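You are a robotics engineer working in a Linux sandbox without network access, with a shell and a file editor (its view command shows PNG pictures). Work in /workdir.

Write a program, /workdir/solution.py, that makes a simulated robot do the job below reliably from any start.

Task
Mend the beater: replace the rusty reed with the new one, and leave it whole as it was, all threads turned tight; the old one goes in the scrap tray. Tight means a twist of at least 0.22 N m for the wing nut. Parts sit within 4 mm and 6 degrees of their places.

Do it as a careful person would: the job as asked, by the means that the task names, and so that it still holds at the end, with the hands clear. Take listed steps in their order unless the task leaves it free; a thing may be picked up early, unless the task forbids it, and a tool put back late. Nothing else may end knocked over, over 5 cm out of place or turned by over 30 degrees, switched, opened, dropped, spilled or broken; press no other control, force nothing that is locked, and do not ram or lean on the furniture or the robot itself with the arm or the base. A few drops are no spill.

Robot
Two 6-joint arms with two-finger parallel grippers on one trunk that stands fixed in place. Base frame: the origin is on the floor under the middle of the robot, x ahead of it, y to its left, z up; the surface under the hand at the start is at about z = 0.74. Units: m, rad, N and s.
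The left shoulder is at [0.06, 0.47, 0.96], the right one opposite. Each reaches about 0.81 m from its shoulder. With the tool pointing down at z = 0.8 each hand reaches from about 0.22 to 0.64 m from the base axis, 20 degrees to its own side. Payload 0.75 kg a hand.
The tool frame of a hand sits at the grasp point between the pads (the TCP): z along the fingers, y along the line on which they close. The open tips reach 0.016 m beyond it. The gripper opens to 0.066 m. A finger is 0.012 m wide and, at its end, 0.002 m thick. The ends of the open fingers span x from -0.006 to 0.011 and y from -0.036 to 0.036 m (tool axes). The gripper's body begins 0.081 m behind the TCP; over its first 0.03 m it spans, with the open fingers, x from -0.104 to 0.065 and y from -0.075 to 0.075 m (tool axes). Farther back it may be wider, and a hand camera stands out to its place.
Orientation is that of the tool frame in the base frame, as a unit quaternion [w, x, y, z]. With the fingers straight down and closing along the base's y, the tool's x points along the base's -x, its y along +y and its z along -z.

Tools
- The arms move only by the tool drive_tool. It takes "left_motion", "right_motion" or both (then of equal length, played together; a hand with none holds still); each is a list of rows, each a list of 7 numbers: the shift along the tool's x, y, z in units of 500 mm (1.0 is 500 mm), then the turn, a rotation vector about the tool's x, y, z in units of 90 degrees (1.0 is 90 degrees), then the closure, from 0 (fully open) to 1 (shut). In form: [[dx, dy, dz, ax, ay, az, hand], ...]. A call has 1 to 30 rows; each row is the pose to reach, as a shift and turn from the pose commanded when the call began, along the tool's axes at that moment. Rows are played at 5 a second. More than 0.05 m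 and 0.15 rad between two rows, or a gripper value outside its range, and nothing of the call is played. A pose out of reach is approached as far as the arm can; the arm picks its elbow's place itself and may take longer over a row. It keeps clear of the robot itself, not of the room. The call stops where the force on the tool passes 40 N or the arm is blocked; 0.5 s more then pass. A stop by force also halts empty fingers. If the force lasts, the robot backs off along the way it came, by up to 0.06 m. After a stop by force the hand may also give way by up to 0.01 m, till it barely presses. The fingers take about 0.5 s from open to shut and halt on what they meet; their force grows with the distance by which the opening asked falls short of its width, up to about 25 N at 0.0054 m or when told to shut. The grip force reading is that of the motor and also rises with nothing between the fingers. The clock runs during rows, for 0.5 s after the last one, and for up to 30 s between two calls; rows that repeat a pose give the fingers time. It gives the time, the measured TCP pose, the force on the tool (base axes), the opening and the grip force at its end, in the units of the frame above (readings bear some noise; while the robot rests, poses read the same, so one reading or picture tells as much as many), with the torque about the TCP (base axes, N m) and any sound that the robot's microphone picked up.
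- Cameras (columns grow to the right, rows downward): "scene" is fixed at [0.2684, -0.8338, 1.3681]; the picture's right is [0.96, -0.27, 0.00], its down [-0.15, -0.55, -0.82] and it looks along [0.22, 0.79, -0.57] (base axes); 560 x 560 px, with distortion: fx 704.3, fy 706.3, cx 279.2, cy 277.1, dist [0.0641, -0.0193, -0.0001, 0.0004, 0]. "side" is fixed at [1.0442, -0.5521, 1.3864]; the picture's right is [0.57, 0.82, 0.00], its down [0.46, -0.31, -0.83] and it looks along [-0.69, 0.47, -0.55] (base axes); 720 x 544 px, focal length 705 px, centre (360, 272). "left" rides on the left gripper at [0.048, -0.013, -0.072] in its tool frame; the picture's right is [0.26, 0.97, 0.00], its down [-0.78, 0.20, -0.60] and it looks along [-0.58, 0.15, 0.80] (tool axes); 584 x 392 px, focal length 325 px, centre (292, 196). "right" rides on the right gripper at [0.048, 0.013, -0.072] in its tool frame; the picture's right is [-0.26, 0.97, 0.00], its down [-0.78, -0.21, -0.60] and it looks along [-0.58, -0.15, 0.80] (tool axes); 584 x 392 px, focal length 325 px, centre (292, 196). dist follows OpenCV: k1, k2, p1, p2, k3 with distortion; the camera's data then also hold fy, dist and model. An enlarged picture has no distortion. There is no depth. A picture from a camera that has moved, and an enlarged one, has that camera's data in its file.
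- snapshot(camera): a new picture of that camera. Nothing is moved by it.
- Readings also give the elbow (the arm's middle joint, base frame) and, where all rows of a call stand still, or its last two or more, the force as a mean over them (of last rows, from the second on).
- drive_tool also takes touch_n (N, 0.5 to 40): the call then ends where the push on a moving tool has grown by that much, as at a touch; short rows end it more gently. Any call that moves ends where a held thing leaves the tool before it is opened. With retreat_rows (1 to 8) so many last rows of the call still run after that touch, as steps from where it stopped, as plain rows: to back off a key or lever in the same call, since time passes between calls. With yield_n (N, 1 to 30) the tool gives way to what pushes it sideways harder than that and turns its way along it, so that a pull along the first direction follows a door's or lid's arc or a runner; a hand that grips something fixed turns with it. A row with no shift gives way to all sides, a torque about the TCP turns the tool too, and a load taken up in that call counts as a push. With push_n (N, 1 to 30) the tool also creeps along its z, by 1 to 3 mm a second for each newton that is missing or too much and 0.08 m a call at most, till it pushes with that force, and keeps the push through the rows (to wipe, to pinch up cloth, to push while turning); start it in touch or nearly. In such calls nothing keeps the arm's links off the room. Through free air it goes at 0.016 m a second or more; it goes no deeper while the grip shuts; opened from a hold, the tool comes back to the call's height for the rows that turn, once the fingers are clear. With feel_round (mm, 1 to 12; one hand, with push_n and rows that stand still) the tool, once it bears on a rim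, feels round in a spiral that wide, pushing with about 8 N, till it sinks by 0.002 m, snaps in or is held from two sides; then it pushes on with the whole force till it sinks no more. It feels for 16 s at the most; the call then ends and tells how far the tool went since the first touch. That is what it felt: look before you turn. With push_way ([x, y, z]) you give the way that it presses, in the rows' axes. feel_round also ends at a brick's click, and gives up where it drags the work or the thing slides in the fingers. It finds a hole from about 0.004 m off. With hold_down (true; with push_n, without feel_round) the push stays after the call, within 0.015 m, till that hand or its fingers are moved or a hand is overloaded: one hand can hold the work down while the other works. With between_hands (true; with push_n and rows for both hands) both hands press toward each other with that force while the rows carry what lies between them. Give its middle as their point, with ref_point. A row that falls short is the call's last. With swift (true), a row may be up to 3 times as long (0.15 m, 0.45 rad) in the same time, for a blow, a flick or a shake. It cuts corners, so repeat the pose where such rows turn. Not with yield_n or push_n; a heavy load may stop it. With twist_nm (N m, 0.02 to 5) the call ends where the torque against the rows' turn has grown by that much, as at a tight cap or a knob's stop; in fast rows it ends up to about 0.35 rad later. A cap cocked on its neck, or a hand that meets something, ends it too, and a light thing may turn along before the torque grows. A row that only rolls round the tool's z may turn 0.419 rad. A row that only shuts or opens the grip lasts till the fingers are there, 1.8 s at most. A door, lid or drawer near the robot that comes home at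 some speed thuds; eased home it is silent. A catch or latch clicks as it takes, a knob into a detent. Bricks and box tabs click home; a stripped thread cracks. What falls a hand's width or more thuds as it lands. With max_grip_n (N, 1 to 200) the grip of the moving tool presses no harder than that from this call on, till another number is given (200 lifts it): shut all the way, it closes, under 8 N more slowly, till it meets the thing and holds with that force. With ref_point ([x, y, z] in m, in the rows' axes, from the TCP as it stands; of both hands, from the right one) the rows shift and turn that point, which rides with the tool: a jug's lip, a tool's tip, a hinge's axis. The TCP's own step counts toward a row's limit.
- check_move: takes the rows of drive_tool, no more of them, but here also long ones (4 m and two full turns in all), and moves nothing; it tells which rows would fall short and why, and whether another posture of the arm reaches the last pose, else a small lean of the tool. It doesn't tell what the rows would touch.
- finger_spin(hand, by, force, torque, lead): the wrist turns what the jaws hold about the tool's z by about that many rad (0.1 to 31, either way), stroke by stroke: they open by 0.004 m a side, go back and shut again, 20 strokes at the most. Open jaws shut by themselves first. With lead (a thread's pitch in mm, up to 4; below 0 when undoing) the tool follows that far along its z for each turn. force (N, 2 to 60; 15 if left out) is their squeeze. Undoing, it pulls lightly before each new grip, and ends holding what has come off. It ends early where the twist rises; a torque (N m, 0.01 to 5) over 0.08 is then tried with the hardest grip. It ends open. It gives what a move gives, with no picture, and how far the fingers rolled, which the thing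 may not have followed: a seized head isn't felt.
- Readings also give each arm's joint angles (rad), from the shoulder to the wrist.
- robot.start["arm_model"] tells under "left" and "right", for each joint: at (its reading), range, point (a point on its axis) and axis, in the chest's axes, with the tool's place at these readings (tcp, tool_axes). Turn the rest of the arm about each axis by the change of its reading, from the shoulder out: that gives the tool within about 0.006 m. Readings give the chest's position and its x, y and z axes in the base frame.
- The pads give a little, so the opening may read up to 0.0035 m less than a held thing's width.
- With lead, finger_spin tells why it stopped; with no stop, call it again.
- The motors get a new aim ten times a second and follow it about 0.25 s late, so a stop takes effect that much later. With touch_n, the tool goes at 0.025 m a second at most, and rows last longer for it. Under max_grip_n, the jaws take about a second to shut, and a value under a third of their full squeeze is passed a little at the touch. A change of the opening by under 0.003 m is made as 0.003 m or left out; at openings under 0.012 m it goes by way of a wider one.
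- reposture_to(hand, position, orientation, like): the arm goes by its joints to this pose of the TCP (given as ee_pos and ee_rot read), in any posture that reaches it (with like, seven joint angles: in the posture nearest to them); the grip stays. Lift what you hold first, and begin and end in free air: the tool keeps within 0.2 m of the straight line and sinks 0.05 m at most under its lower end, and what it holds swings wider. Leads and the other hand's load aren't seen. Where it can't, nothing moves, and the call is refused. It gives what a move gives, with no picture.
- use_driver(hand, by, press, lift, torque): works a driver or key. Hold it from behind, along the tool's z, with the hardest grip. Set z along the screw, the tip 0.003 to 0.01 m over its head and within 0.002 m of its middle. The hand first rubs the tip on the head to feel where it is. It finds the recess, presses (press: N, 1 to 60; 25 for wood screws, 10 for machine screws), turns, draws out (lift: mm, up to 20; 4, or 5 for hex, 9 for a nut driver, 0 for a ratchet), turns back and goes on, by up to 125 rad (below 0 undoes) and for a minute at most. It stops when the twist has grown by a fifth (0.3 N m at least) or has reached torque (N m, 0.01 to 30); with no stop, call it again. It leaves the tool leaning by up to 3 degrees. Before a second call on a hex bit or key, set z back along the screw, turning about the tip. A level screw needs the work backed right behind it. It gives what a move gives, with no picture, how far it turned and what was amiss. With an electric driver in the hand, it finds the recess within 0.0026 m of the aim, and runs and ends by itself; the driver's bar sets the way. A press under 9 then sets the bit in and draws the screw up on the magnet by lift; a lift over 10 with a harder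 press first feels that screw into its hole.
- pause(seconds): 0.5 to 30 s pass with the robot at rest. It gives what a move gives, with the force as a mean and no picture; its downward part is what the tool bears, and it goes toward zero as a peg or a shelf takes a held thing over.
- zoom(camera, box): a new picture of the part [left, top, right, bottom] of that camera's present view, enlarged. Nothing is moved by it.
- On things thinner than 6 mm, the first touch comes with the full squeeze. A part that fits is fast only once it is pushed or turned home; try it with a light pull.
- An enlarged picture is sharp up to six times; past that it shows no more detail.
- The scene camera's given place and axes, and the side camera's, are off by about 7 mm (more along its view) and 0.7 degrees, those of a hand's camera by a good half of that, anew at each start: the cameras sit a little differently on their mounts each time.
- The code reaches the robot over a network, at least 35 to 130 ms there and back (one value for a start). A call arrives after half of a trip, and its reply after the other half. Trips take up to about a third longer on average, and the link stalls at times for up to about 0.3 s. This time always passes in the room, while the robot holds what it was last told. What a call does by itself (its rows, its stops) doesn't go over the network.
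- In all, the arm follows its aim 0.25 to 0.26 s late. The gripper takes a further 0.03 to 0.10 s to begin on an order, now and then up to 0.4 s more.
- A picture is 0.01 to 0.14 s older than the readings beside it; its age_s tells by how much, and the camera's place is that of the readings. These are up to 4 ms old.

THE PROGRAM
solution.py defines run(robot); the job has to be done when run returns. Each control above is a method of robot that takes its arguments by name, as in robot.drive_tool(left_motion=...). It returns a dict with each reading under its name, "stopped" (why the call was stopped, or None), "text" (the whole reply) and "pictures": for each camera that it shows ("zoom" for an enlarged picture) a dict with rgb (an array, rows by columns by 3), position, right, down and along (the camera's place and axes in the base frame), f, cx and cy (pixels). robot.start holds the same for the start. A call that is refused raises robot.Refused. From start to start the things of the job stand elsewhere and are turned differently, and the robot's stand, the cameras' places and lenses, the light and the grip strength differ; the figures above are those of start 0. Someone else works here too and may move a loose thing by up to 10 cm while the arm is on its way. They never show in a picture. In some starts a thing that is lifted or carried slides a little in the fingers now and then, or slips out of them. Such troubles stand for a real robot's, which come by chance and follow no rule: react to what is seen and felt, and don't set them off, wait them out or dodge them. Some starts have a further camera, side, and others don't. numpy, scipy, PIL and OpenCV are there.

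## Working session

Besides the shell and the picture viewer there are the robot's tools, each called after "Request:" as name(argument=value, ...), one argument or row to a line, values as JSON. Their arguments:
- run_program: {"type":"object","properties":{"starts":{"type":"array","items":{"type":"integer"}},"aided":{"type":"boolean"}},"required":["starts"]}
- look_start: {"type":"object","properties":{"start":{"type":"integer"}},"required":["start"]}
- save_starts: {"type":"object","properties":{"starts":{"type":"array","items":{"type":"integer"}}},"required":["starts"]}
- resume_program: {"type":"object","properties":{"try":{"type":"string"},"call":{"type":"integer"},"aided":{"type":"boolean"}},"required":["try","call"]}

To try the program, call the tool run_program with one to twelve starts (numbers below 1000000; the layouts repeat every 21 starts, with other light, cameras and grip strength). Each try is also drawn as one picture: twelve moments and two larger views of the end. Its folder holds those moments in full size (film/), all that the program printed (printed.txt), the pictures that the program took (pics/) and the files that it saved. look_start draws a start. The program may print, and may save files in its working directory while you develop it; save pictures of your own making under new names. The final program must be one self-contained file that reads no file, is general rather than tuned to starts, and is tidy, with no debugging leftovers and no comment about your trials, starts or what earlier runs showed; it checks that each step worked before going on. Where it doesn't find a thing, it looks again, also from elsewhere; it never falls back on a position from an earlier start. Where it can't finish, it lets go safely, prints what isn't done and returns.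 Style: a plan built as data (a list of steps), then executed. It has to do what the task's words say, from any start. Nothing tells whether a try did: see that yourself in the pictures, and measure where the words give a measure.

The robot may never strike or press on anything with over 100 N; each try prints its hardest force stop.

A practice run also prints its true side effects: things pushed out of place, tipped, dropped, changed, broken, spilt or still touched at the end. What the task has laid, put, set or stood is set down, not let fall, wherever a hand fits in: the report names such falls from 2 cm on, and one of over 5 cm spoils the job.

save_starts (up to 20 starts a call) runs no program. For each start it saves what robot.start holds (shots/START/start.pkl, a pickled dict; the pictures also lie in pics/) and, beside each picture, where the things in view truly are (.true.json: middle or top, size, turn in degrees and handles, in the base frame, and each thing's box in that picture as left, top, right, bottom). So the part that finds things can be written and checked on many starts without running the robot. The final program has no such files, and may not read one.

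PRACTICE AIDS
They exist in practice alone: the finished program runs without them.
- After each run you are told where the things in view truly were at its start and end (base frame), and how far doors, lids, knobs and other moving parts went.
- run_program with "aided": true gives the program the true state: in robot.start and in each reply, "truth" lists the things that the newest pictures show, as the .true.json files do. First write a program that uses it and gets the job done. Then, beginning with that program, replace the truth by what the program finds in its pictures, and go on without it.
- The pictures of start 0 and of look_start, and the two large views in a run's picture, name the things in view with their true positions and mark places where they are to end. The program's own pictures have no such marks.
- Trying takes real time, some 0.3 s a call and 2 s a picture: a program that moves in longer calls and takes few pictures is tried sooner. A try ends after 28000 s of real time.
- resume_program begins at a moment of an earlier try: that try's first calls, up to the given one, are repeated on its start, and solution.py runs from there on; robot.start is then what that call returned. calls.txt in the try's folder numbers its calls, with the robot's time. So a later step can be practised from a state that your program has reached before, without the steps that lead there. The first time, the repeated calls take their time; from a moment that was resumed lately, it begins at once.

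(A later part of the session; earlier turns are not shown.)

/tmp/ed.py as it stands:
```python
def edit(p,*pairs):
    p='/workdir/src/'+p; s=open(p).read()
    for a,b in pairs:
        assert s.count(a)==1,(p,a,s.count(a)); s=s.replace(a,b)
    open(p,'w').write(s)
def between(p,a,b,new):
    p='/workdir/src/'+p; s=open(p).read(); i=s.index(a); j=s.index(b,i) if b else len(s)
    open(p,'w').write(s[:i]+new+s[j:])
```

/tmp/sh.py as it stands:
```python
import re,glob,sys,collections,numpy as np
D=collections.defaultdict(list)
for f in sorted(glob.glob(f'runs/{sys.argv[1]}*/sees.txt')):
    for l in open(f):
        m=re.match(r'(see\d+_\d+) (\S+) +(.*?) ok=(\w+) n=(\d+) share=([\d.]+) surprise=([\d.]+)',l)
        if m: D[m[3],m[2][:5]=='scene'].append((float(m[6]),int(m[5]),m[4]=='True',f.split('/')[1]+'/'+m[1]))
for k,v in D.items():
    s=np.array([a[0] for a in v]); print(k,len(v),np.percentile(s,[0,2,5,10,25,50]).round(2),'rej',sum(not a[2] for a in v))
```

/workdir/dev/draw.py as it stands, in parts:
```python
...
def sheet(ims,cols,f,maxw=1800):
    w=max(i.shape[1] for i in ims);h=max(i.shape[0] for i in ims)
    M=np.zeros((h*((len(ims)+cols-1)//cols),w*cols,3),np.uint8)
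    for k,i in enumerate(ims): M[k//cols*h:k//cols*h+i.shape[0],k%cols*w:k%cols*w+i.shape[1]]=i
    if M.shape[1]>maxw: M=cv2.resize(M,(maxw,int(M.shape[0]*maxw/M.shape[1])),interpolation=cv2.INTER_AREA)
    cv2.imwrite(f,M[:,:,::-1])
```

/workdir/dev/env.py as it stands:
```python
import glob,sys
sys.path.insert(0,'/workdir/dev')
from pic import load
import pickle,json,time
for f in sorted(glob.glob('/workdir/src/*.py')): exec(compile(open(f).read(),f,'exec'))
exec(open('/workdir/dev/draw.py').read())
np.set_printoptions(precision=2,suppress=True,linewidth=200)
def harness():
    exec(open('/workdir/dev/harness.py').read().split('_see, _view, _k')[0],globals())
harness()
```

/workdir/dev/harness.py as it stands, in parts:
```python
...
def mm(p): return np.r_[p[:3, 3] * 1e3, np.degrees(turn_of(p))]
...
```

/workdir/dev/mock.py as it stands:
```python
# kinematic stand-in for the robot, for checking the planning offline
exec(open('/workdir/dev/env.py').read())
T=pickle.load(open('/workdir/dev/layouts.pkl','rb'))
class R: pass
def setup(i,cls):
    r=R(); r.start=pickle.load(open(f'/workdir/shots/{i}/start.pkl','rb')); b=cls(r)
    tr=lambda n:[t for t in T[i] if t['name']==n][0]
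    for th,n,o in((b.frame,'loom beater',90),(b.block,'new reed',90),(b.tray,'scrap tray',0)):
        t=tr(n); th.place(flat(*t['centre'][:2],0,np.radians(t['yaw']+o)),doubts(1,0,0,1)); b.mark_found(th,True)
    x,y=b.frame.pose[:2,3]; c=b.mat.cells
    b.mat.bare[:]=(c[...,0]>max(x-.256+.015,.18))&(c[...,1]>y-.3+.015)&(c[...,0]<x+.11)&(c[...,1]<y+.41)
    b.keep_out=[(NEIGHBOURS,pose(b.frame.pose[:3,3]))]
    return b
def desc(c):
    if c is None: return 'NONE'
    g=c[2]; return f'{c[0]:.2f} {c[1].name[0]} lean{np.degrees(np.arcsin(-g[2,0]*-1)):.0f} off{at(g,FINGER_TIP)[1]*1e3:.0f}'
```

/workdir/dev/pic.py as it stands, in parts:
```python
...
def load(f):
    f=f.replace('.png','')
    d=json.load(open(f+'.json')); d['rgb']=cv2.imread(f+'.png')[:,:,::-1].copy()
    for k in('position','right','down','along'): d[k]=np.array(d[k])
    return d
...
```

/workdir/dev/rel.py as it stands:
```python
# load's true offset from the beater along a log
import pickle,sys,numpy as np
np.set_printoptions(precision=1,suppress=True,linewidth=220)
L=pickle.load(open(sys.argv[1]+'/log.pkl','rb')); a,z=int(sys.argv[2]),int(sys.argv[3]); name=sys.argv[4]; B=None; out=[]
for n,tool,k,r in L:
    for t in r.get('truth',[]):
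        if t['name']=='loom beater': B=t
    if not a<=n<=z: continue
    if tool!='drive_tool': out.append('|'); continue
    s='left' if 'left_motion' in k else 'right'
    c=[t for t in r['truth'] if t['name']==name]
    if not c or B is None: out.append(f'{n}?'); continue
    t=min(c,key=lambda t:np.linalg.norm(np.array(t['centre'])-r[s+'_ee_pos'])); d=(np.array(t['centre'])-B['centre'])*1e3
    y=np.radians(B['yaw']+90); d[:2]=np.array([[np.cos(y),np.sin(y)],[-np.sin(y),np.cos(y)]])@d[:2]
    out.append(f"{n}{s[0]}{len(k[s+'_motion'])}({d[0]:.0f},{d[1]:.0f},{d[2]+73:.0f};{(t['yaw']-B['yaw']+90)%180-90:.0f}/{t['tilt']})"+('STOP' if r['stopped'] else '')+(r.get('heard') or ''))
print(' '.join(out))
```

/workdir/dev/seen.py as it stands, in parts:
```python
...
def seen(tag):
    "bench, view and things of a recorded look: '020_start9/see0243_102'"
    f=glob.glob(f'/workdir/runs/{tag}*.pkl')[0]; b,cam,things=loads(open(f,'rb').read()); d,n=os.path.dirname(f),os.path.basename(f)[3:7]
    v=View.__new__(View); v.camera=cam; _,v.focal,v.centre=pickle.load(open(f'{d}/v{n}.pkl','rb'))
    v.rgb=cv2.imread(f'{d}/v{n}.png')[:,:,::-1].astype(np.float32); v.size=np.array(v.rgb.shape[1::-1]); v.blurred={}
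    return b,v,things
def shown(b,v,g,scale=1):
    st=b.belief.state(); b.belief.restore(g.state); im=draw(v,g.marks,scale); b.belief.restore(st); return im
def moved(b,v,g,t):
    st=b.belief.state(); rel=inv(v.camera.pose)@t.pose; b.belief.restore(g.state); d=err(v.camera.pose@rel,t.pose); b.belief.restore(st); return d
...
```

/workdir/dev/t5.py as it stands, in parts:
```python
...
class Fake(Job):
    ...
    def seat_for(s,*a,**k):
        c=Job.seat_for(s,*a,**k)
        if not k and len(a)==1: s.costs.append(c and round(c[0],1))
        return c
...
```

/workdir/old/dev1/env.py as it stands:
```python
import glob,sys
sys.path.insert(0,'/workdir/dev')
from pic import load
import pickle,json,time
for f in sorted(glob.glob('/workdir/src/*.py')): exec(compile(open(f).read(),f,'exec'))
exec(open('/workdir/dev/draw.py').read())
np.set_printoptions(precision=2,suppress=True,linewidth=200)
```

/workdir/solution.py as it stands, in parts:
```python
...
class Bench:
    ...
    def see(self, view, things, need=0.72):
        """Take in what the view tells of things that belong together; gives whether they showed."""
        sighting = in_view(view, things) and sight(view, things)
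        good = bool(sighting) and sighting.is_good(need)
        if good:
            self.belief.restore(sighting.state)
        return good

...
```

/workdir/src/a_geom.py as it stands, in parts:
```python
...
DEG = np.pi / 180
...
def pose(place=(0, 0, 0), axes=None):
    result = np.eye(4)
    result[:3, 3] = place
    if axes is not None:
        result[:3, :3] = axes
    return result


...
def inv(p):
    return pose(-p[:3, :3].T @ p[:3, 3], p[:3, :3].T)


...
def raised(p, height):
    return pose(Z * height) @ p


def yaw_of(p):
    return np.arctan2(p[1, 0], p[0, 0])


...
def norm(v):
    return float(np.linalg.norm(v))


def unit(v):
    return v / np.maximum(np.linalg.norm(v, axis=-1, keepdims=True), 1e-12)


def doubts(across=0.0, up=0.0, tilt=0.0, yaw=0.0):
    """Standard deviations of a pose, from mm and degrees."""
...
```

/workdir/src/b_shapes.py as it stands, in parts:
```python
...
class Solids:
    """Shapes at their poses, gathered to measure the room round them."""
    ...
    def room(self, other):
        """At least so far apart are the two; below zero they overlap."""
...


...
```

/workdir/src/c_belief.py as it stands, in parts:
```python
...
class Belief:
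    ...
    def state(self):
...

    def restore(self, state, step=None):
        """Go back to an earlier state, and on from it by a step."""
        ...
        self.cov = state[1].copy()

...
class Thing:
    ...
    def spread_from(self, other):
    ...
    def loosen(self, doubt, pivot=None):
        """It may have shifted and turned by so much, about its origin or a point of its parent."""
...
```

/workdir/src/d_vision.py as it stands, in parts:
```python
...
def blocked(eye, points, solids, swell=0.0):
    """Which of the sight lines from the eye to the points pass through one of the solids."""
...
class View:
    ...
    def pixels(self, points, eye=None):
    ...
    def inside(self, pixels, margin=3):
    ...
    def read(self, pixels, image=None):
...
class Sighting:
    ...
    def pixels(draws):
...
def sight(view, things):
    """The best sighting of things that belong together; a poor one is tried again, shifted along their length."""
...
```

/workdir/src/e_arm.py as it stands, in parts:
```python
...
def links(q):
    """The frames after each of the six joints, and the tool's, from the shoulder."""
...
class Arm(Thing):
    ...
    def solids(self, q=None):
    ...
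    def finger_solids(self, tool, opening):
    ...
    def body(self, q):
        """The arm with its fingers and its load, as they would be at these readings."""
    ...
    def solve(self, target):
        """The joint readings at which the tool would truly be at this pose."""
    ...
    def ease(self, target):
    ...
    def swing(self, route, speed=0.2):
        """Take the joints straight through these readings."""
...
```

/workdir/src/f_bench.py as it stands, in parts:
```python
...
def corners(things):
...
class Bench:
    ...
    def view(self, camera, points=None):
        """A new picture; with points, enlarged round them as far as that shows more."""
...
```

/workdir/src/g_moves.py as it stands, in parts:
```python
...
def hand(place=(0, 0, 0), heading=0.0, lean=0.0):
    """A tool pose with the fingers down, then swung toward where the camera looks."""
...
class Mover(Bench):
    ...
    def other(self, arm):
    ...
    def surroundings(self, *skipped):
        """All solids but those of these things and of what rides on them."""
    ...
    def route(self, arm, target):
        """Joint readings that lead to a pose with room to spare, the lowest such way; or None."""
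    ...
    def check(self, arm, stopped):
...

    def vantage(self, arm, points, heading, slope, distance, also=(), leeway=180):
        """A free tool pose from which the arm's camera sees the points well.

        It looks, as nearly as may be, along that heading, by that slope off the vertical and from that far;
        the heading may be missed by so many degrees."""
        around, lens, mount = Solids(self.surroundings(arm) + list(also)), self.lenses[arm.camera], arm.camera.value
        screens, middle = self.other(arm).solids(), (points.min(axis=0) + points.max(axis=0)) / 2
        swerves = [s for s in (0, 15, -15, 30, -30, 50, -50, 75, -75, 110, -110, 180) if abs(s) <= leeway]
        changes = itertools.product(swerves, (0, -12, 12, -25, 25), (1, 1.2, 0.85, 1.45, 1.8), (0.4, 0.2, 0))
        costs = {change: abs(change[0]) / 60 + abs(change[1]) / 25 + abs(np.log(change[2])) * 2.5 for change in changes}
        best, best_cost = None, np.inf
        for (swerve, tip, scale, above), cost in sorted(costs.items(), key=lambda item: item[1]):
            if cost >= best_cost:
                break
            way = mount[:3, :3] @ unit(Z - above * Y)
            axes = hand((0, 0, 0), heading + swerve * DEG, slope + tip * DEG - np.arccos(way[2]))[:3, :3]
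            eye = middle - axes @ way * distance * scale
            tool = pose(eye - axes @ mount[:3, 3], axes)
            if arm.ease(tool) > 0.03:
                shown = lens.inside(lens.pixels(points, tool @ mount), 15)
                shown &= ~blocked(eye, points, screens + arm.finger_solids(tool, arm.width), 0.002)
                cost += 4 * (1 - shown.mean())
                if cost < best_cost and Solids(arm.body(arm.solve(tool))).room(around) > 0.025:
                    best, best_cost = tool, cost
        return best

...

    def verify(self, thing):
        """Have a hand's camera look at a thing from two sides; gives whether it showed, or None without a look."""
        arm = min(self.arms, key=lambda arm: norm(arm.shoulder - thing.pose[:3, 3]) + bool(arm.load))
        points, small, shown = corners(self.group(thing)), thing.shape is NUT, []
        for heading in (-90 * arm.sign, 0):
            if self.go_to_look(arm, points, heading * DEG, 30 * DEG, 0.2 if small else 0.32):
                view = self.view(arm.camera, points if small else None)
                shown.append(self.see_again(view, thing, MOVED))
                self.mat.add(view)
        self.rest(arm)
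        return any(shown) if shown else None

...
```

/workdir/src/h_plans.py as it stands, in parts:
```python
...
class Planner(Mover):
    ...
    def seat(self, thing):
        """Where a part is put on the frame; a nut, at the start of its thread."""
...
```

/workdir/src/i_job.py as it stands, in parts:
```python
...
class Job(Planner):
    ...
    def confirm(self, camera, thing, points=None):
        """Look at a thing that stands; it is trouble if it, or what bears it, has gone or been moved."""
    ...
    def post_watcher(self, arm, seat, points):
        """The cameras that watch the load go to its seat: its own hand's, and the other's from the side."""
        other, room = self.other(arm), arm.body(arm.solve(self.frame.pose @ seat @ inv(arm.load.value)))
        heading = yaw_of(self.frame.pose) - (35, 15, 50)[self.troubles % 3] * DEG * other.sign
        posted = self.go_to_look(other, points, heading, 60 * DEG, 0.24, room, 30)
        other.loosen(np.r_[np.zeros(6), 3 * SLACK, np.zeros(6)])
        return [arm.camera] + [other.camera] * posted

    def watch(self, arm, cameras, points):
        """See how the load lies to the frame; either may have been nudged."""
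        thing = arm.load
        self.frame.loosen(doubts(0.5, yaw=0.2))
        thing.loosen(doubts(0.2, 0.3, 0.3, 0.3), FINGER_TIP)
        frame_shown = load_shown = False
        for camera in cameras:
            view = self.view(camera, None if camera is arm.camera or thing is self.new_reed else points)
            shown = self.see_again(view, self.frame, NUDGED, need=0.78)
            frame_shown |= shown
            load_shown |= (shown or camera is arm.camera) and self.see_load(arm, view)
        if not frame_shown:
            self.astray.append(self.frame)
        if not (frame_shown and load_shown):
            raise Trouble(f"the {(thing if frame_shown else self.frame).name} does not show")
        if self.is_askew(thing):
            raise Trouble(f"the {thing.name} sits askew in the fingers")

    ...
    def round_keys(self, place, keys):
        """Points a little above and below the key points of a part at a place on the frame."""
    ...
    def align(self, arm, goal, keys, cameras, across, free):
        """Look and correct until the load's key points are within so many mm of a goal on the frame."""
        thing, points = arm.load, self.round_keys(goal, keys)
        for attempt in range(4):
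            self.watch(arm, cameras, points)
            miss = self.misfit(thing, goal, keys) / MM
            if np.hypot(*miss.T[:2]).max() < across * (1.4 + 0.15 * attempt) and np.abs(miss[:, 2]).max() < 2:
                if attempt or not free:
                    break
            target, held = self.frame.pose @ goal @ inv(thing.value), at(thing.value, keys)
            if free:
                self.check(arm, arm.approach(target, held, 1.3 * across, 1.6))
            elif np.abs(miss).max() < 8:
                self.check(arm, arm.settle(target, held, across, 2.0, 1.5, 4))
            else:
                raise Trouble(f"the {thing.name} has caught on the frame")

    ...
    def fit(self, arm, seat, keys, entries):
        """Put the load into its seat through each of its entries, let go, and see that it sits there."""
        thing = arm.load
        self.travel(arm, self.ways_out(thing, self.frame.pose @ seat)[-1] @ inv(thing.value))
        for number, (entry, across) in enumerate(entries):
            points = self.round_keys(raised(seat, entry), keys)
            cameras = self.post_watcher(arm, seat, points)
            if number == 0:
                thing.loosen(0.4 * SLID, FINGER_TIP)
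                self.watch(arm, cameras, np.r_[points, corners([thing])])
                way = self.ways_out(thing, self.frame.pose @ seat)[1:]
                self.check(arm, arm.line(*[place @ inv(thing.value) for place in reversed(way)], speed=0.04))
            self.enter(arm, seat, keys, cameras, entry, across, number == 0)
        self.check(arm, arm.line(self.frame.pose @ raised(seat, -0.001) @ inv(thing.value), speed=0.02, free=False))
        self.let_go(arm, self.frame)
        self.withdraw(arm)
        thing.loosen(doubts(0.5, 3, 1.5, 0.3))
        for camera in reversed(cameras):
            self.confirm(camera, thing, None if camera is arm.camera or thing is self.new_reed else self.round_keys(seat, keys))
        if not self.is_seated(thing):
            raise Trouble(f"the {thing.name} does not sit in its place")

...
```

```bash
cd /workdir && export OMP_NUM_THREADS=1 OPENBLAS_NUM_THREADS=1 && grep -E "see02(6[4-9]|7[0-9]|93)" runs/022_start105/sees.txt | cut -c1-190; ls runs/022_start105/v02[67]*.png; cat > /tmp/t.py <<'E'
exec(open('/workdir/dev/seen.py').read())
ims=[]
for tag in sys.argv[2:]:
    b,v,th=seen(sys.argv[1]+'/'+tag)
    g=sight(v,th); ims.append(shown(b,v,g,2))
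sheet(ims,2,'/tmp/a.png',1900)
E
cp /tmp/t.py dev/sh.py
```

```text
see0264_082 right new reed ok=True n=47 share=1.00 surprise=0.3 moved=[-0.26  0.19  0.28  0.27  0.24  0.  ] prior=[1.77 0.74 0.85 0.69 1.65 0.72] 0.5s
see0264_083 right reed block ok=True n=35 share=0.96 surprise=1.5 moved=[-0.24 -1.4  -0.06 -0.04  0.01  0.07] prior=[1.26 1.16 0.48 0.13 0.14 0.43] 0.5s
see0266_084 right beater ok=True n=39 share=1.00 surprise=1.6 moved=[ 1.69  0.62  0.5   0.06 -0.16  0.07] prior=[1.54 1.73 0.72 0.17 0.17 0.37] 0.4s
see0266_085 right new reed ok=True n=47 share=0.96 surprise=0.3 moved=[-0.28  0.15  0.3   0.17  0.26 -0.04] prior=[1.24 3.39 3.68 2.57 0.94 0.48] 0.4s
see0269_086 right beater ok=True n=34 share=1.00 surprise=2.8 moved=[-1.65 -0.53 -0.22 -0.04  0.12 -0.09] prior=[1.18 1.72 0.66 0.17 0.16 0.33] 0.1s
see0269_087 right new reed ok=True n=47 share=0.96 surprise=0.0 moved=[ 0.03  0.1   0.12  0.11  0.01 -0.06] prior=[1.15 3.16 2.09 1.81 0.68 0.47] 0.5s
see0271_088 right beater ok=True n=34 share=1.00 surprise=0.3 moved=[-0.17 -0.12 -0.2  -0.02  0.04 -0.  ] prior=[0.82 1.76 0.63 0.17 0.14 0.32] 0.0s
see0271_089 right new reed ok=True n=47 share=0.96 surprise=0.1 moved=[ 0.14 -0.04  0.04 -0.06 -0.1   0.01] prior=[1.08 2.96 1.01 1.35 0.53 0.47] 0.5s
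see0275_090 right beater ok=True n=35 share=1.00 surprise=0.1 moved=[ 0.02 -0.05 -0.15 -0.02  0.03  0.06] prior=[0.92 1.82 0.62 0.17 0.14 0.31] 0.1s
see0275_091 right new reed ok=True n=47 share=0.83 surprise=1.0 moved=[ 1.74 -4.79  1.54 -5.23 -1.85 -0.19] prior=[2.86 8.24 9.04 5.81 2.02 0.68] 0.7s
see0277_092 right beater ok=True n=33 share=1.00 surprise=0.3 moved=[-0.17 -0.17 -0.24 -0.04  0.05  0.03] prior=[1.04 1.89 0.63 0.17 0.15 0.32] 0.4s
see0277_093 right new reed ok=True n=46 share=0.95 surprise=14.4 moved=[ 2.71 -0.62 -0.97  1.35 -1.46 -0.54] prior=[2.41 6.63 1.38 2.15 0.83 0.65] 0.5s
see0293_104 right beater ok=True n=33 share=1.00 surprise=0.2 moved=[-0.03 -0.09 -0.16 -0.02  0.03 -0.03] prior=[0.95 2.21 0.59 0.16 0.14 0.31] 0.1s
see0293_105 right new reed ok=True n=45 share=1.00 surprise=0.0 moved=[ 0.09 -0.23  0.04 -0.24 -0.08  0.01] prior=[2.97 8.54 0.93 1.46 0.59 0.53] 0.4s
runs/022_start105/v0260.png
runs/022_start105/v0264.png
runs/022_start105/v0266.png
runs/022_start105/v0269.png
runs/022_start105/v0271.png
runs/022_start105/v0275.png
runs/022_start105/v0277.png
```

```bash
cd /workdir && export OMP_NUM_THREADS=1 OPENBLAS_NUM_THREADS=1 && cat dev/t5.py; cat > /tmp/t.py <<'E'
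exec(open('/workdir/dev/seen.py').read())
b,v,th=seen('022_start105/see0264_083')
arm=b.right; other=b.left; seat=b.seat_for(b.new_reed)[3]; keys=np.array([0.114*Y,-0.114*Y])
points=b.round_keys(raised(seat,0.081),keys); room=arm.body(arm.solve(b.frame.pose@seat@inv(arm.load.value)))
print(mm(b.frame.pose))
for h in (0,15,35,50,70,90):
  for slope,dist in ((60,.24),(45,.24)):
    t=b.vantage(other,points,yaw_of(b.frame.pose)-h*DEG,slope*DEG,dist,room,0)
    print(h,slope,None if t is None else (mm(t@other.camera.value)[:3],(t@other.camera.value)[:3,2],b.route(other,t) is not None))
E
python /tmp/t.py
```

```text
# whole plan on an ideal kinematic robot, vision replaced
exec(open('/workdir/dev/mock.py').read())
class Fake(Job):
    def view(s,c,points=None): s.pics+=1; return s.lenses[c]
    def see(s,*a,**k): return True
    def see_again(s,*a,**k): return True
    def search(s,*a,**k): return True
    def seat_for(s,*a,**k):
        c=Job.seat_for(s,*a,**k)
        if not k and len(a)==1: s.costs.append(c and round(c[0],1))
        return c
    costs=[]
_ch=Planner.choose
def fake(i):
    b=setup(i,Fake); b.pics=0; b.rows=0; b.calls=0; b.mat.add=lambda v:None
    def call(tool,**k): return {'stopped':None}
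    b.link.call=call
    for a in b.arms:
        def drive(aims,openings=None,a=a,**o):
            op=np.broadcast_to(a.opening if openings is None else openings,len(aims)); b.rows+=len(aims); b.calls+=1
            a.aim=aims[-1]; a.opening=float(op[-1]); a.joints=a.aim+DROOP-DRAG*a.way; a.cached=None
            a.width=0.007 if a.opening<.01 else .033 if abs(a.opening-.022)<1e-4 else .039 if abs(a.opening-.031)<1e-4 or abs(a.opening-.028)<1e-4 else a.opening
            near=min(b.nuts.values(),key=lambda n:norm(n.pose[:3,3]-a.pose[:3,3])); a.twist=.4*(near.value[2,3]<NUT_SEAT and a.width==.039)
            for s,t in zip((-1,1),a.fingers): t.value=pose(Y*s*a.width/2)
        a.drive=drive
    return b
for i in [int(a) for a in sys.argv[1:]] or range(21):
    b=fake(i); b.costs=[]; out=[]; wp=sp=None; t0=time.time()
    try:
        for w,step in PLAN:
            step(b); out.append(round(b.rows*.2+b.calls*.6))
            if w.startswith('bring'): wp=mm(b.frame.pose)[[0,1,5]].round()
            if w=='take off the cap': sp=desc(b.scrap_place())
    except Trouble as e: out+=[w,str(e)]
    print(i,out[-2:],[str(c) for c in b.costs[::2]],'pics',b.pics,wp,sp,f'{time.time()-t0:.0f}s',flush=True)
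[344.34 -67.45 736.87   0.     0.    18.89]
0 60 None
0 45 None
15 60 (array([  98.58, -103.3 ,  986.18]), array([ 0.96,  0.22, -0.16]), True)
15 45 (array([ 106.53, -102.76,  998.94]), array([ 0.95,  0.22, -0.21]), True)
35 60 (array([ 99.2 , -29.79, 986.78]), array([ 0.94, -0.11, -0.33]), True)
35 45 (array([ 101.85,  -37.46, 1088.17]), array([ 0.82, -0.08, -0.56]), True)
50 60 (array([117.3 ,  32.37, 986.78]), array([ 0.88, -0.35, -0.33]), True)
50 45 (array([ 117.88,   24.27, 1088.17]), array([ 0.78, -0.29, -0.56]), True)
70 60 (array([165.13, 104.  , 986.78]), array([ 0.7 , -0.63, -0.33]), True)
70 45 (array([ 162.9 ,   96.2 , 1088.17]), array([ 0.63, -0.54, -0.56]), True)
90 60 (array([223.34, 149.09, 986.7 ]), array([ 0.42, -0.75, -0.51]), True)
90 45 (array([ 216.2 ,  141.4 , 1087.49]), array([ 0.37, -0.6 , -0.71]), True)
```

```bash
cd /workdir && export OMP_NUM_THREADS=1 OPENBLAS_NUM_THREADS=1 && cat > /tmp/t.py <<'E'
exec(open('/workdir/dev/seen.py').read())
b,v,th=seen('022_start105/see0266_084')
arm=b.right; other=b.left; seat=b.seat_for(b.new_reed)[3]; keys=np.array([0.114*Y,-0.114*Y])
points=b.round_keys(raised(seat,0.081),keys); room=arm.body(arm.solve(b.frame.pose@seat@inv(arm.load.value)))
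print(mm(b.frame.pose),mm(other.pose),mm(arm.pose))
for h in (15,35,50,70):
  for slope,dist in ((60,.24),):
    t=b.vantage(other,points,yaw_of(b.frame.pose)-h*DEG,slope*DEG,dist,room,30)
    print(h,slope,None if t is None else (mm(t@other.camera.value)[:3],(t@other.camera.value)[:3,2],b.route(other,t) is not None))
E
python /tmp/t.py; for d in runs/022_start1{00,02,04,08,15,17,18} runs/021*; do echo $d $(awk '/^\[8\]/{a=$(NF-2)} END{print a}' $d/trace.txt) $(grep "new reed" $d/sees.txt | grep -v block | awk '{print $2}' | sort | uniq -c); done
```

```text
[344.34 -67.44 736.86   0.     0.    18.89] [ 296.66  380.23 1104.37   72.94  155.52   -4.7 ] [ 302.08  -83.01  941.76 -104.22 -146.39   -0.33]
15 60 (array([  98.58, -103.3 ,  986.17]), array([ 0.96,  0.22, -0.16]), False)
35 60 (array([ 96.39, -81.74, 986.17]), array([ 0.98,  0.14, -0.16]), False)
50 60 (array([  70.  ,   53.17, 1017.27]), array([ 0.88, -0.35, -0.33]), True)
70 60 (array([165.13, 104.01, 986.77]), array([ 0.7 , -0.63, -0.33]), False)
runs/022_start100
runs/022_start102 206 11 left 12 right
runs/022_start104
runs/022_start108 221 13 left 14 right
runs/022_start115 224 14 left 24 right
runs/022_start117 218 12 left 13 right
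runs/022_start118 211 4 left 12 right
runs/021_start1 247 10 left 11 right
runs/021_start14 207 8 left 9 right
runs/021_start19 223 14 left 15 right
runs/021_start2
runs/021_start4 209 4 left 9 right
runs/021_start6 204 13 left 14 right
runs/021_start7 215 14 left 15 right
runs/021_start9 216 8 left 9 right
```

```bash
cd /workdir && export OMP_NUM_THREADS=1 OPENBLAS_NUM_THREADS=1 && python - <<'E'
exec(open('/tmp/ed.py').read())
between('g_moves.py','    def vantage(self','    def verify(self','''    def vantages(self, arm, points, heading, slope, distance, leeway):
        """Tool poses from which the arm's camera sees the points, the best first.

        It looks, as nearly as may be, along that heading, by that slope off the vertical and from that far;
        the heading may be missed by so many degrees."""
        lens, mount, found = self.lenses[arm.camera], arm.camera.value, []
        screens, middle = self.other(arm).solids(), (points.min(axis=0) + points.max(axis=0)) / 2
        swerves = [s for s in (0, 15, -15, 30, -30, 50, -50, 75, -75, 110, -110, 180) if abs(s) <= leeway]
        changes = itertools.product(swerves, (0, -12, 12, -25, 25), (1, 1.2, 0.85, 1.45, 1.8), (0.4, 0.2, 0))
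        for swerve, tip, scale, above in changes:
            way = mount[:3, :3] @ unit(Z - above * Y)
            axes = hand((0, 0, 0), heading + swerve * DEG, slope + tip * DEG - np.arccos(way[2]))[:3, :3]
            eye = middle - axes @ way * distance * scale
            tool = pose(eye - axes @ mount[:3, 3], axes)
            if arm.ease(tool) > 0.03:
                shown = lens.inside(lens.pixels(points, tool @ mount), 15)
                shown &= ~blocked(eye, points, screens + arm.finger_solids(tool, arm.width), 0.002)
                found.append((abs(swerve) / 60 + abs(tip) / 25 + 2.5 * abs(np.log(scale)) - 4 * shown.mean(), tool))
        return [tool for _, tool in sorted(found, key=lambda option: option[0])]

    def go_to_look(self, arm, points, heading, slope, distance, reserved=(), leeway=180):
        """Take a free arm's camera to the best such place that it can get to; gives whether there was one."""
        around, barred = Solids(self.surroundings(arm) + list(reserved)), []
        for tool in [] if arm.load else self.vantages(arm, points, heading, slope, distance, leeway):
            fresh = all(norm(tool[:3, 3] - place) > 0.04 for place in barred)
            if fresh and len(barred) < 10 and Solids(arm.body(arm.solve(tool))).room(around) > 0.025:
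                route = self.route(arm, tool)
                if route:
                    self.check(arm, arm.swing(route))
                    return True
                barred.append(tool[:3, 3])
        return False

''')
edit('i_job.py',('''"""The cameras that watch the load go to its seat: its own hand's, and the other's from the side."""''',
'''"""The cameras that watch the load go to its seat: its own hand's, and another from the side."""'''),
('''        return [arm.camera] + [other.camera] * posted
''','''        return [arm.camera, other.camera if posted else self.scene]

    def window(self, camera, arm, thing, points):
        """What a watching camera is to enlarge."""
        if camera is arm.camera:
            return None
        return np.r_[points, corners([thing, self.frame] if thing is self.new_reed else [thing])]
'''),
('view = self.view(camera, None if camera is arm.camera or thing is self.new_reed else points)','view = self.view(camera, self.window(camera, arm, thing, points))'),
('self.watch(arm, cameras, np.r_[points, corners([thing])])','self.watch(arm, cameras, points)'),
('self.confirm(camera, thing, None if camera is arm.camera or thing is self.new_reed else self.round_keys(seat, keys))','self.confirm(camera, thing, self.window(camera, arm, thing, self.round_keys(seat, keys)))'))
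E
cat > /tmp/t.py <<'E'
exec(open('/workdir/dev/seen.py').read())
b,v,th=seen('022_start105/see0266_084')
arm=b.right; other=b.left; seat=b.seat_for(b.new_reed)[3]; keys=np.array([0.114*Y,-0.114*Y])
points=b.round_keys(raised(seat,0.081),keys)
def sw(route): t=other.parent.pose@links(route[-1]+other.errors)[-1]@other.camera.value; print(len(route),mm(t)[:3],t[:3,2])
other.swing=sw
for k in range(3):
    b.troubles=k; t0=time.time(); print([c.name for c in b.post_watcher(arm,seat,points)],time.time()-t0)
E
python /tmp/t.py; grep -v "stroke\|shut_on" runs/022_start115/trace.txt | sed -n '/\[8\]/,/\[10\]/p' | grep -v see_load | cut -c1-150;  grep -v "stroke\|see_load\|align" runs/022_start117/trace.txt | sed -n '/\[9\]/,$p' | cut -c1-150; grep -v "stroke\|see_load\|align" runs/022_start118/trace.txt | tail -8 | cut -c1-150
```

```text
1 [  70.     53.17 1017.27] [ 0.88 -0.35 -0.33]
['right camera', 'left camera'] 1.4565331935882568
1 [  60.54   28.8  1017.27] [ 0.9  -0.27 -0.33]
['right camera', 'left camera'] 1.3783457279205322
1 [  70.     53.17 1017.27] [ 0.88 -0.35 -0.33]
['right camera', 'left camera'] 0.15526938438415527
[8] set the new reed in the frame call 224 t 511
242 align [0.04 0.33 0.37 0.45 0.33 1.3 ]
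276 align [-1.24  0.67 -0.36 -1.07  0.66 -1.23]
284 TROUBLE ('the new reed does not sit in its place',) <module>>run>carry_out>fit_reed>fit
300 TROUBLE ('the beater does not show',) run>carry_out>fit_reed>fit>watch
318 align [-0.5  -0.19 -0.42 -0.02 -0.19  0.1 ]
331 align [ 0.62 -0.16  1.26  2.07 -0.17  0.35]
[9] put the cap back call 339 t 752
362 align [ 0.6  -0.07  0.32  0.91 -0.07  0.49]
[10] screw the right nut on tight call 371 t 812
[9] put the cap back call 281 t 628
290 shut_on left cap w0.0336
[10] screw the right nut on tight call 312 t 682
322 TROUBLE ('the right nut is not where it was',) screw_on>take_for_frame>lift_out>reach_for>confirm
339 shut_on right right nut w0.0378
411 STOP drive_tool stopped in row 25 (right hand): the torque grew by the amount asked; the commanded pose is 
[11] screw the left nut on tight call 422 t 964
430 TROUBLE ('the left nut has been moved',) screw_on>take_for_frame>lift_out>reach_for>confirm
433 TROUBLE ('no arm can take the left nut to the frame',) run>carry_out><lambda>>screw_on>take_for_frame
436 TROUBLE ('no arm can take the left nut to the frame',) run>carry_out><lambda>>screw_on>take_for_frame
439 TROUBLE ('no arm can take the left nut to the frame',) run>carry_out><lambda>>screw_on>take_for_frame
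441 TROUBLE ('no arm can take the left nut to the frame',) run>carry_out><lambda>>screw_on>take_for_frame
end 441 1006.0
464 STOP drive_tool stopped in row 8 (left hand): the torque grew by the amount asked; the commanded pose is n 
[12] put the beater back in its place call 472 t 1094
472 TROUBLE ('there is no free way for the beater',) <module>>run>carry_out>return_beater>slide
474 TROUBLE ('there is no free way for the beater',) <module>>run>carry_out>return_beater>slide
476 TROUBLE ('there is no free way for the beater',) <module>>run>carry_out>return_beater>slide
478 TROUBLE ('there is no free way for the beater',) <module>>run>carry_out>return_beater>slide
480 TROUBLE ('there is no free way for the beater',) <module>>run>carry_out>return_beater>slide
end 480 1106.6
```

```bash
cd /workdir && export OMP_NUM_THREADS=1 OPENBLAS_NUM_THREADS=1 && python dev/rel.py runs/022_start115 236 339 'new reed'; grep -E "see0(2[4-9]|30)" runs/022_start115/sees.txt | cut -c4-140 | sed -n 1,40p | sed 's/surprise/su/;s/share/sh/'
```

```text
| 237r8(-2,-2,164;0/1) 238r2(1,-1,159;-1/0) | 240r9(-2,-0,158;0/1) 241r9(0,-1,159;0/1) | 243r9(0,-2,155;0/0) 244r9(-1,-0,156;0/1) 245r9(-1,-0,155;0/1) 246r9(-1,-1,153;0/0) 247r9(0,-1,156;0/1) 248r9(0,0,154;0/1) 249r4(0,-1,148;0/1) | 251l16(0,-1,147;0/1) 252r13(1,-1,92;0/0) | | 255r2(1,-1,87;0/0) 256r2(3,1,87;0/1) 257r2(3,1,87;0/2) 258r2(3,1,88;1/1) | | 261r2(4,-1,89;1/3) 262r2(7,1,89;0/2) 263r2(7,1,89;0/2) 264r2(6,-0,89;1/2) | | 267r2(6,-1,89;0/2) 268r2(6,-1,89;0/2) 269r2(6,-0,89;0/2) 270r2(1,2,88;1/2) | | 273r2(2,0,87;0/2) 274r2(4,1,87;0/3) 275r2(4,1,87;0/2) 276r2(4,2,87;0/2) 277r5(2,2,75;0/3) | | 280r3(2,2,75;0/3) 281r3(-0,2,75;0/0) 282r7(-0,1,75;0/0) | | 285l3(-0,1,75;0/0) 286l7(-0,1,75;0/0) 287r3(-0,1,75;0/0) 288r7(-0,1,75;0/0) 289l15(-0,1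,75;0/0) 290r2(-0,1,75;0/0) | 292r6(-0,1,75;0/0) | 294r5(-0,1,75;0/0) | 296r4(-0,1,75;0/0) 297r25(-46,1,179;0/0) | 299r2(-46,7,178;0/2) | 301l3(-46,7,179;0/2) | 303r2(-48,7,179;1/2) 304l12(-48,7,179;1/2) | | 307r8(-1,5,162;0/1) 308r2(0,6,160;0/1) | | 311r9(-2,3,160;0/1) 312r9(-1,1,159;0/1) | | 315r9(-0,1,160;0/0) 316r9(-0,1,159;0/0) | | 319r9(-0,1,156;0/0) 320r9(1,1,156;0/0) 321r9(0,0,155;0/1) 322r9(-0,2,157;0/0) 323r9(-0,1,154;0/1) 324r9(-0,1,158;0/0) 325r5(1,1,149;0/0) | | 328l12(1,0,148;0/1) 329r13(1,1,92;0/0) | | 332r6(-0,1,82;0/0) | | 335r3(-0,1,75;0/0) 336r3(-0,1,75;0/0) 337r7(-0,1,75;0/0) | |
0242_091 right beater ok=True n=51 sh=1.00 su=0.1 moved=[-0.08  0.08  0.06  0.01  0.01  0.  ] prior=[0.7  1.79 0.56 0.15 0.12 0.
0242_092 right new reed ok=True n=48 sh=1.00 su=0.0 moved=[-0.02  0.05  0.05  0.05  0.   -0.03] prior=[0.57 2.89 1.02 1.51 0.42 
0250_093 right beater ok=True n=49 sh=1.00 su=0.1 moved=[-0.07  0.09  0.07  0.02  0.02 -0.04] prior=[0.91 1.85 0.58 0.15 0.13 0.
0250_094 right new reed ok=True n=48 sh=1.00 su=0.0 moved=[ 0.02  0.03 -0.    0.04 -0.01 -0.05] prior=[0.57 2.83 0.92 1.35 0.41 
0253_095 right beater ok=True n=44 sh=1.00 su=0.0 moved=[-0.06  0.05  0.05  0.01  0.01  0.01] prior=[0.92 1.87 0.6  0.15 0.14 0.
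0253_096 right new reed ok=True n=48 sh=1.00 su=0.1 moved=[-0.1   0.05  0.03  0.04  0.06 -0.02] prior=[0.56 2.8  0.86 1.25 0.4  
0254_097 left  beater ok=True n=130 sh=0.93 su=2.3 moved=[ 6.99 -3.32  2.   -0.11 -0.13  0.5 ] prior=[5.55 6.19 3.02 0.45 0.4  2
0254_098 left  new reed ok=True n=127 sh=0.98 su=5.6 moved=[ 0.1  -3.75  1.46 -0.06 -0.12 -0.07] prior=[1.82 3.31 1.   1.15 0.33
0259_099 right beater ok=True n=45 sh=1.00 su=1.3 moved=[-5.48  0.89  0.04  0.01  0.01 -0.36] prior=[5.07 5.24 0.48 0.15 0.12 2.
0259_100 right new reed ok=True n=48 sh=1.00 su=1.7 moved=[-0.87 -0.49  0.82 -0.9   0.65 -0.07] prior=[1.33 8.14 9.01 5.95 0.98 
0260_101 left  beater ok=True n=127 sh=0.93 su=1.9 moved=[ 5.79 -0.86 -0.23  0.05  0.    0.33] prior=[5.1  7.05 0.39 0.1  0.14 2
0260_102 left  new reed ok=True n=124 sh=0.94 su=3.6 moved=[-0.67  0.33  0.87 -0.5   0.22 -0.28] prior=[1.07 6.3  1.35 2.18 0.45
0265_103 right beater ok=True n=47 sh=1.00 su=1.7 moved=[-6.53  1.05  0.03  0.01  0.02 -0.31] prior=[5.07 5.23 0.48 0.15 0.13 2.
0265_104 right new reed ok=True n=48 sh=1.00 su=0.4 moved=[ 0.08 -0.03  0.04 -0.01 -0.01  0.18] prior=[0.42 1.43 0.54 0.37 0.36 
0266_105 left  beater ok=True n=127 sh=0.94 su=1.7 moved=[ 6.2  -0.48 -0.06  0.02  0.01  0.39] prior=[5.1  7.05 0.35 0.08 0.12 2
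0266_106 left  new reed ok=True n=122 sh=1.00 su=3.0 moved=[-0.55 -2.25 -0.37 -1.04  0.3   0.23] prior=[0.64 1.72 1.87 1.24 0.3 
0271_107 right beater ok=True n=46 sh=1.00 su=1.4 moved=[-5.88  0.95  0.03  0.01  0.02 -0.28] prior=[5.07 5.22 0.5  0.15 0.12 2.
0271_108 right new reed ok=True n=48 sh=1.00 su=0.2 moved=[-0.    0.01  0.14 -0.02  0.03  0.12] prior=[0.43 1.4  0.6  0.36 0.36 
0272_109 left  beater ok=True n=128 sh=0.92 su=1.8 moved=[ 5.82 -0.58 -0.17  0.03  0.01  0.33] prior=[5.1  7.05 0.35 0.08 0.11 2
0272_110 left  new reed ok=True n=121 sh=0.94 su=1.7 moved=[-0.59 -0.59 -0.36 -0.88  0.34 -0.14] prior=[0.62 1.7  1.87 1.23 0.3 
0278_111 right beater ok=True n=44 sh=1.00 su=1.1 moved=[-5.13  0.81  0.05  0.01  0.02  0.07] prior=[5.08 5.22 0.52 0.15 0.13 2.
0278_112 right new reed ok=True n=29 sh=1.00 su=0.3 moved=[ 0.    0.07 -0.04  0.01 -0.07 -0.13] prior=[0.44 1.54 0.62 0.36 0.36 
0279_113 left  beater ok=True n=127 sh=0.93 su=1.8 moved=[ 6.45 -1.09  0.08 -0.    0.01  0.28] prior=[5.1  7.06 0.37 0.08 0.11 2
0279_114 left  new reed ok=True n=72 sh=0.96 su=4.7 moved=[ 0.6   0.98  0.84  0.42 -0.17  0.07] prior=[0.67 0.91 0.52 0.34 0.33 
0283_115 left  beater ok=True n=127 sh=0.89 su=0.3 moved=[-0.01  0.13 -0.1   0.02  0.01 -0.  ] prior=[0.35 0.27 0.32 0.07 0.11 0
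0283_116 left  new reed ok=True n=86 sh=1.00 su=10.1 moved=[-2.6  -1.01  1.8  -0.96 -3.22 -2.14] prior=[1.71 1.76 3.01 1.5  1.5 
0284_117 right beater ok=True n=199 sh=0.92 su=5.2 moved=[-6.49  3.16 -0.81 -0.1   0.17 -0.45] prior=[4.49 4.63 0.55 0.15 0.14 1
0284_118 right new reed ok=True n=106 sh=0.92 su=2.0 moved=[-0.87 -1.52 -0.13  0.33  0.47  1.1 ] prior=[1.5  1.75 0.59 0.32 1.09
0291_119 right beater ok=True n=209 sh=0.90 su=1.2 moved=[ 0.15  0.96 -0.17  0.09  0.01 -0.02] prior=[0.98 1.21 0.57 0.15 0.14 0
0291_120 right new reed ok=True n=105 sh=0.93 su=0.3 moved=[-0.37  0.01  0.01  0.08  0.31  0.04] prior=[1.15 0.82 0.41 0.23 0.81
0293_121 right beater ok=True n=127 sh=0.97 su=0.5 moved=[-0.05  0.47 -0.12  0.01 -0.    0.01] prior=[0.73 0.89 0.52 0.14 0.12 0
0293_122 right new reed ok=True n=146 sh=0.75 su=0.1 moved=[-0.06  0.   -0.04 -0.    0.01 -0.01] prior=[0.89 0.69 0.35 0.19 0.59
0295_123 right beater ok=True n=158 sh=0.78 su=1.1 moved=[-0.13  0.33  0.22  0.07  0.02 -0.04] prior=[0.46 0.65 0.38 0.11 0.09 0
0295_124 right new reed ok=True n=131 sh=0.81 su=0.5 moved=[-0.08  0.16 -0.14  0.    0.02 -0.01] prior=[0.85 0.63 0.39 0.18 0.57
0298_125 right new reed ok=True n=48 sh=0.99 su=2.6 moved=[-1.09 -0.54  0.32 -0.65  0.63 -0.1 ] prior=[0.75 1.81 0.84 1.65 0.69 
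0298_126 right beater ok=True n=49 sh=0.95 su=0.1 moved=[-0.13  0.12  0.16  0.02 -0.01 -0.01] prior=[1.41 1.46 0.6  0.14 0.14 0.
0300_127 right new reed ok=True n=48 sh=0.96 su=0.2 moved=[-0.12  0.21  0.62  0.18  0.04 -0.12] prior=[0.68 3.58 3.68 2.68 0.56 
0305_128 right new reed ok=True n=48 sh=1.00 su=0.0 moved=[-0.07  0.08  0.21  0.07  0.03  0.02] prior=[0.75 4.48 3.8  3.01 0.59 
0306_129 left  beater ok=True n=182 sh=0.98 su=6.7 moved=[ 4.54 -4.37  7.42 -0.72 -0.7  -0.03] prior=[2.72 3.71 3.87 0.49 0.44 0
0306_130 left  new reed ok=True n=104 sh=0.87 su=8.4 moved=[-2.07  0.5  -0.97  0.71  0.25  0.07] prior=[1.02 4.06 1.39 1.95 0.41
```

```bash
cd /workdir && export OMP_NUM_THREADS=1 OPENBLAS_NUM_THREADS=1 && cat > /tmp/t.py <<'E'
exec(open('/workdir/dev/seen.py').read())
b,v,th=seen('022_start115/see0253_096'); b.see(v,th); b0=b.belief.state()
b2,v,_=seen('022_start115/see0254_097')
cam=b.left.camera; v.camera=cam
print('prior',b.frame.spread_from(cam)*1e3,b.new_reed.spread_from(cam)*1e3, b.new_reed.spread_from(b.frame)*1e3)
ims=[]
for extra in (0,1):
  for th in ([b.frame],[b.new_reed],[b.frame,b.new_reed]):
    b.belief.restore(b0)
    if extra: cam.loosen(doubts(6,6,.5,.5))
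    g=sight(v,th); print(extra,[t.name for t in th],g.count,round(g.share,2),round(g.surprise,1),moved(b,v,g,b.frame),moved(b,v,g,b.new_reed))
  ims.append(shown(b,v,g,3))
sheet(ims[:1],1,'/tmp/a.png',1900)
E
python /tmp/t.py
```

```text
prior [2.4  3.65 3.02 7.78 7.06 8.56] [ 2.25  4.16  3.17 21.45  8.54  9.53] [ 0.55  3.3   0.95 19.99  4.82  6.33]
0 ['beater'] 129 0.76 3.6 [ 2.44 -3.34  5.12 -0.28 -0.5  -0.17] [ 2.04 -2.88  5.17 -0.28 -0.52 -0.18]
0 ['new reed'] 126 0.98 2.4 [ 1.52 -3.01  3.37 -0.39 -0.17 -0.01] [ 1.07 -4.46  3.55 -0.17 -0.2  -0.  ]
0 ['beater', 'new reed'] 257 0.88 8.8 [ 2.37 -3.32  5.05 -0.28 -0.49 -0.16] [ 1.59 -4.54  3.5  -0.24 -0.31 -0.15]
1 ['beater'] 137 0.85 1.2 [ 4.49 -3.32  3.94 -0.17 -0.15  0.34] [ 4.39 -2.97  3.97 -0.17 -0.15  0.31]
1 ['new reed'] 126 0.97 0.7 [ 1.17 -4.16  3.49 -0.17  0.05 -0.18] [ 1.14 -4.48  3.5  -0.17  0.07 -0.22]
1 ['beater', 'new reed'] 264 0.86 6.9 [ 1.96 -3.21  5.3  -0.17 -0.34 -0.06] [ 1.32 -4.52  3.54 -0.19 -0.12 -0.12]
```

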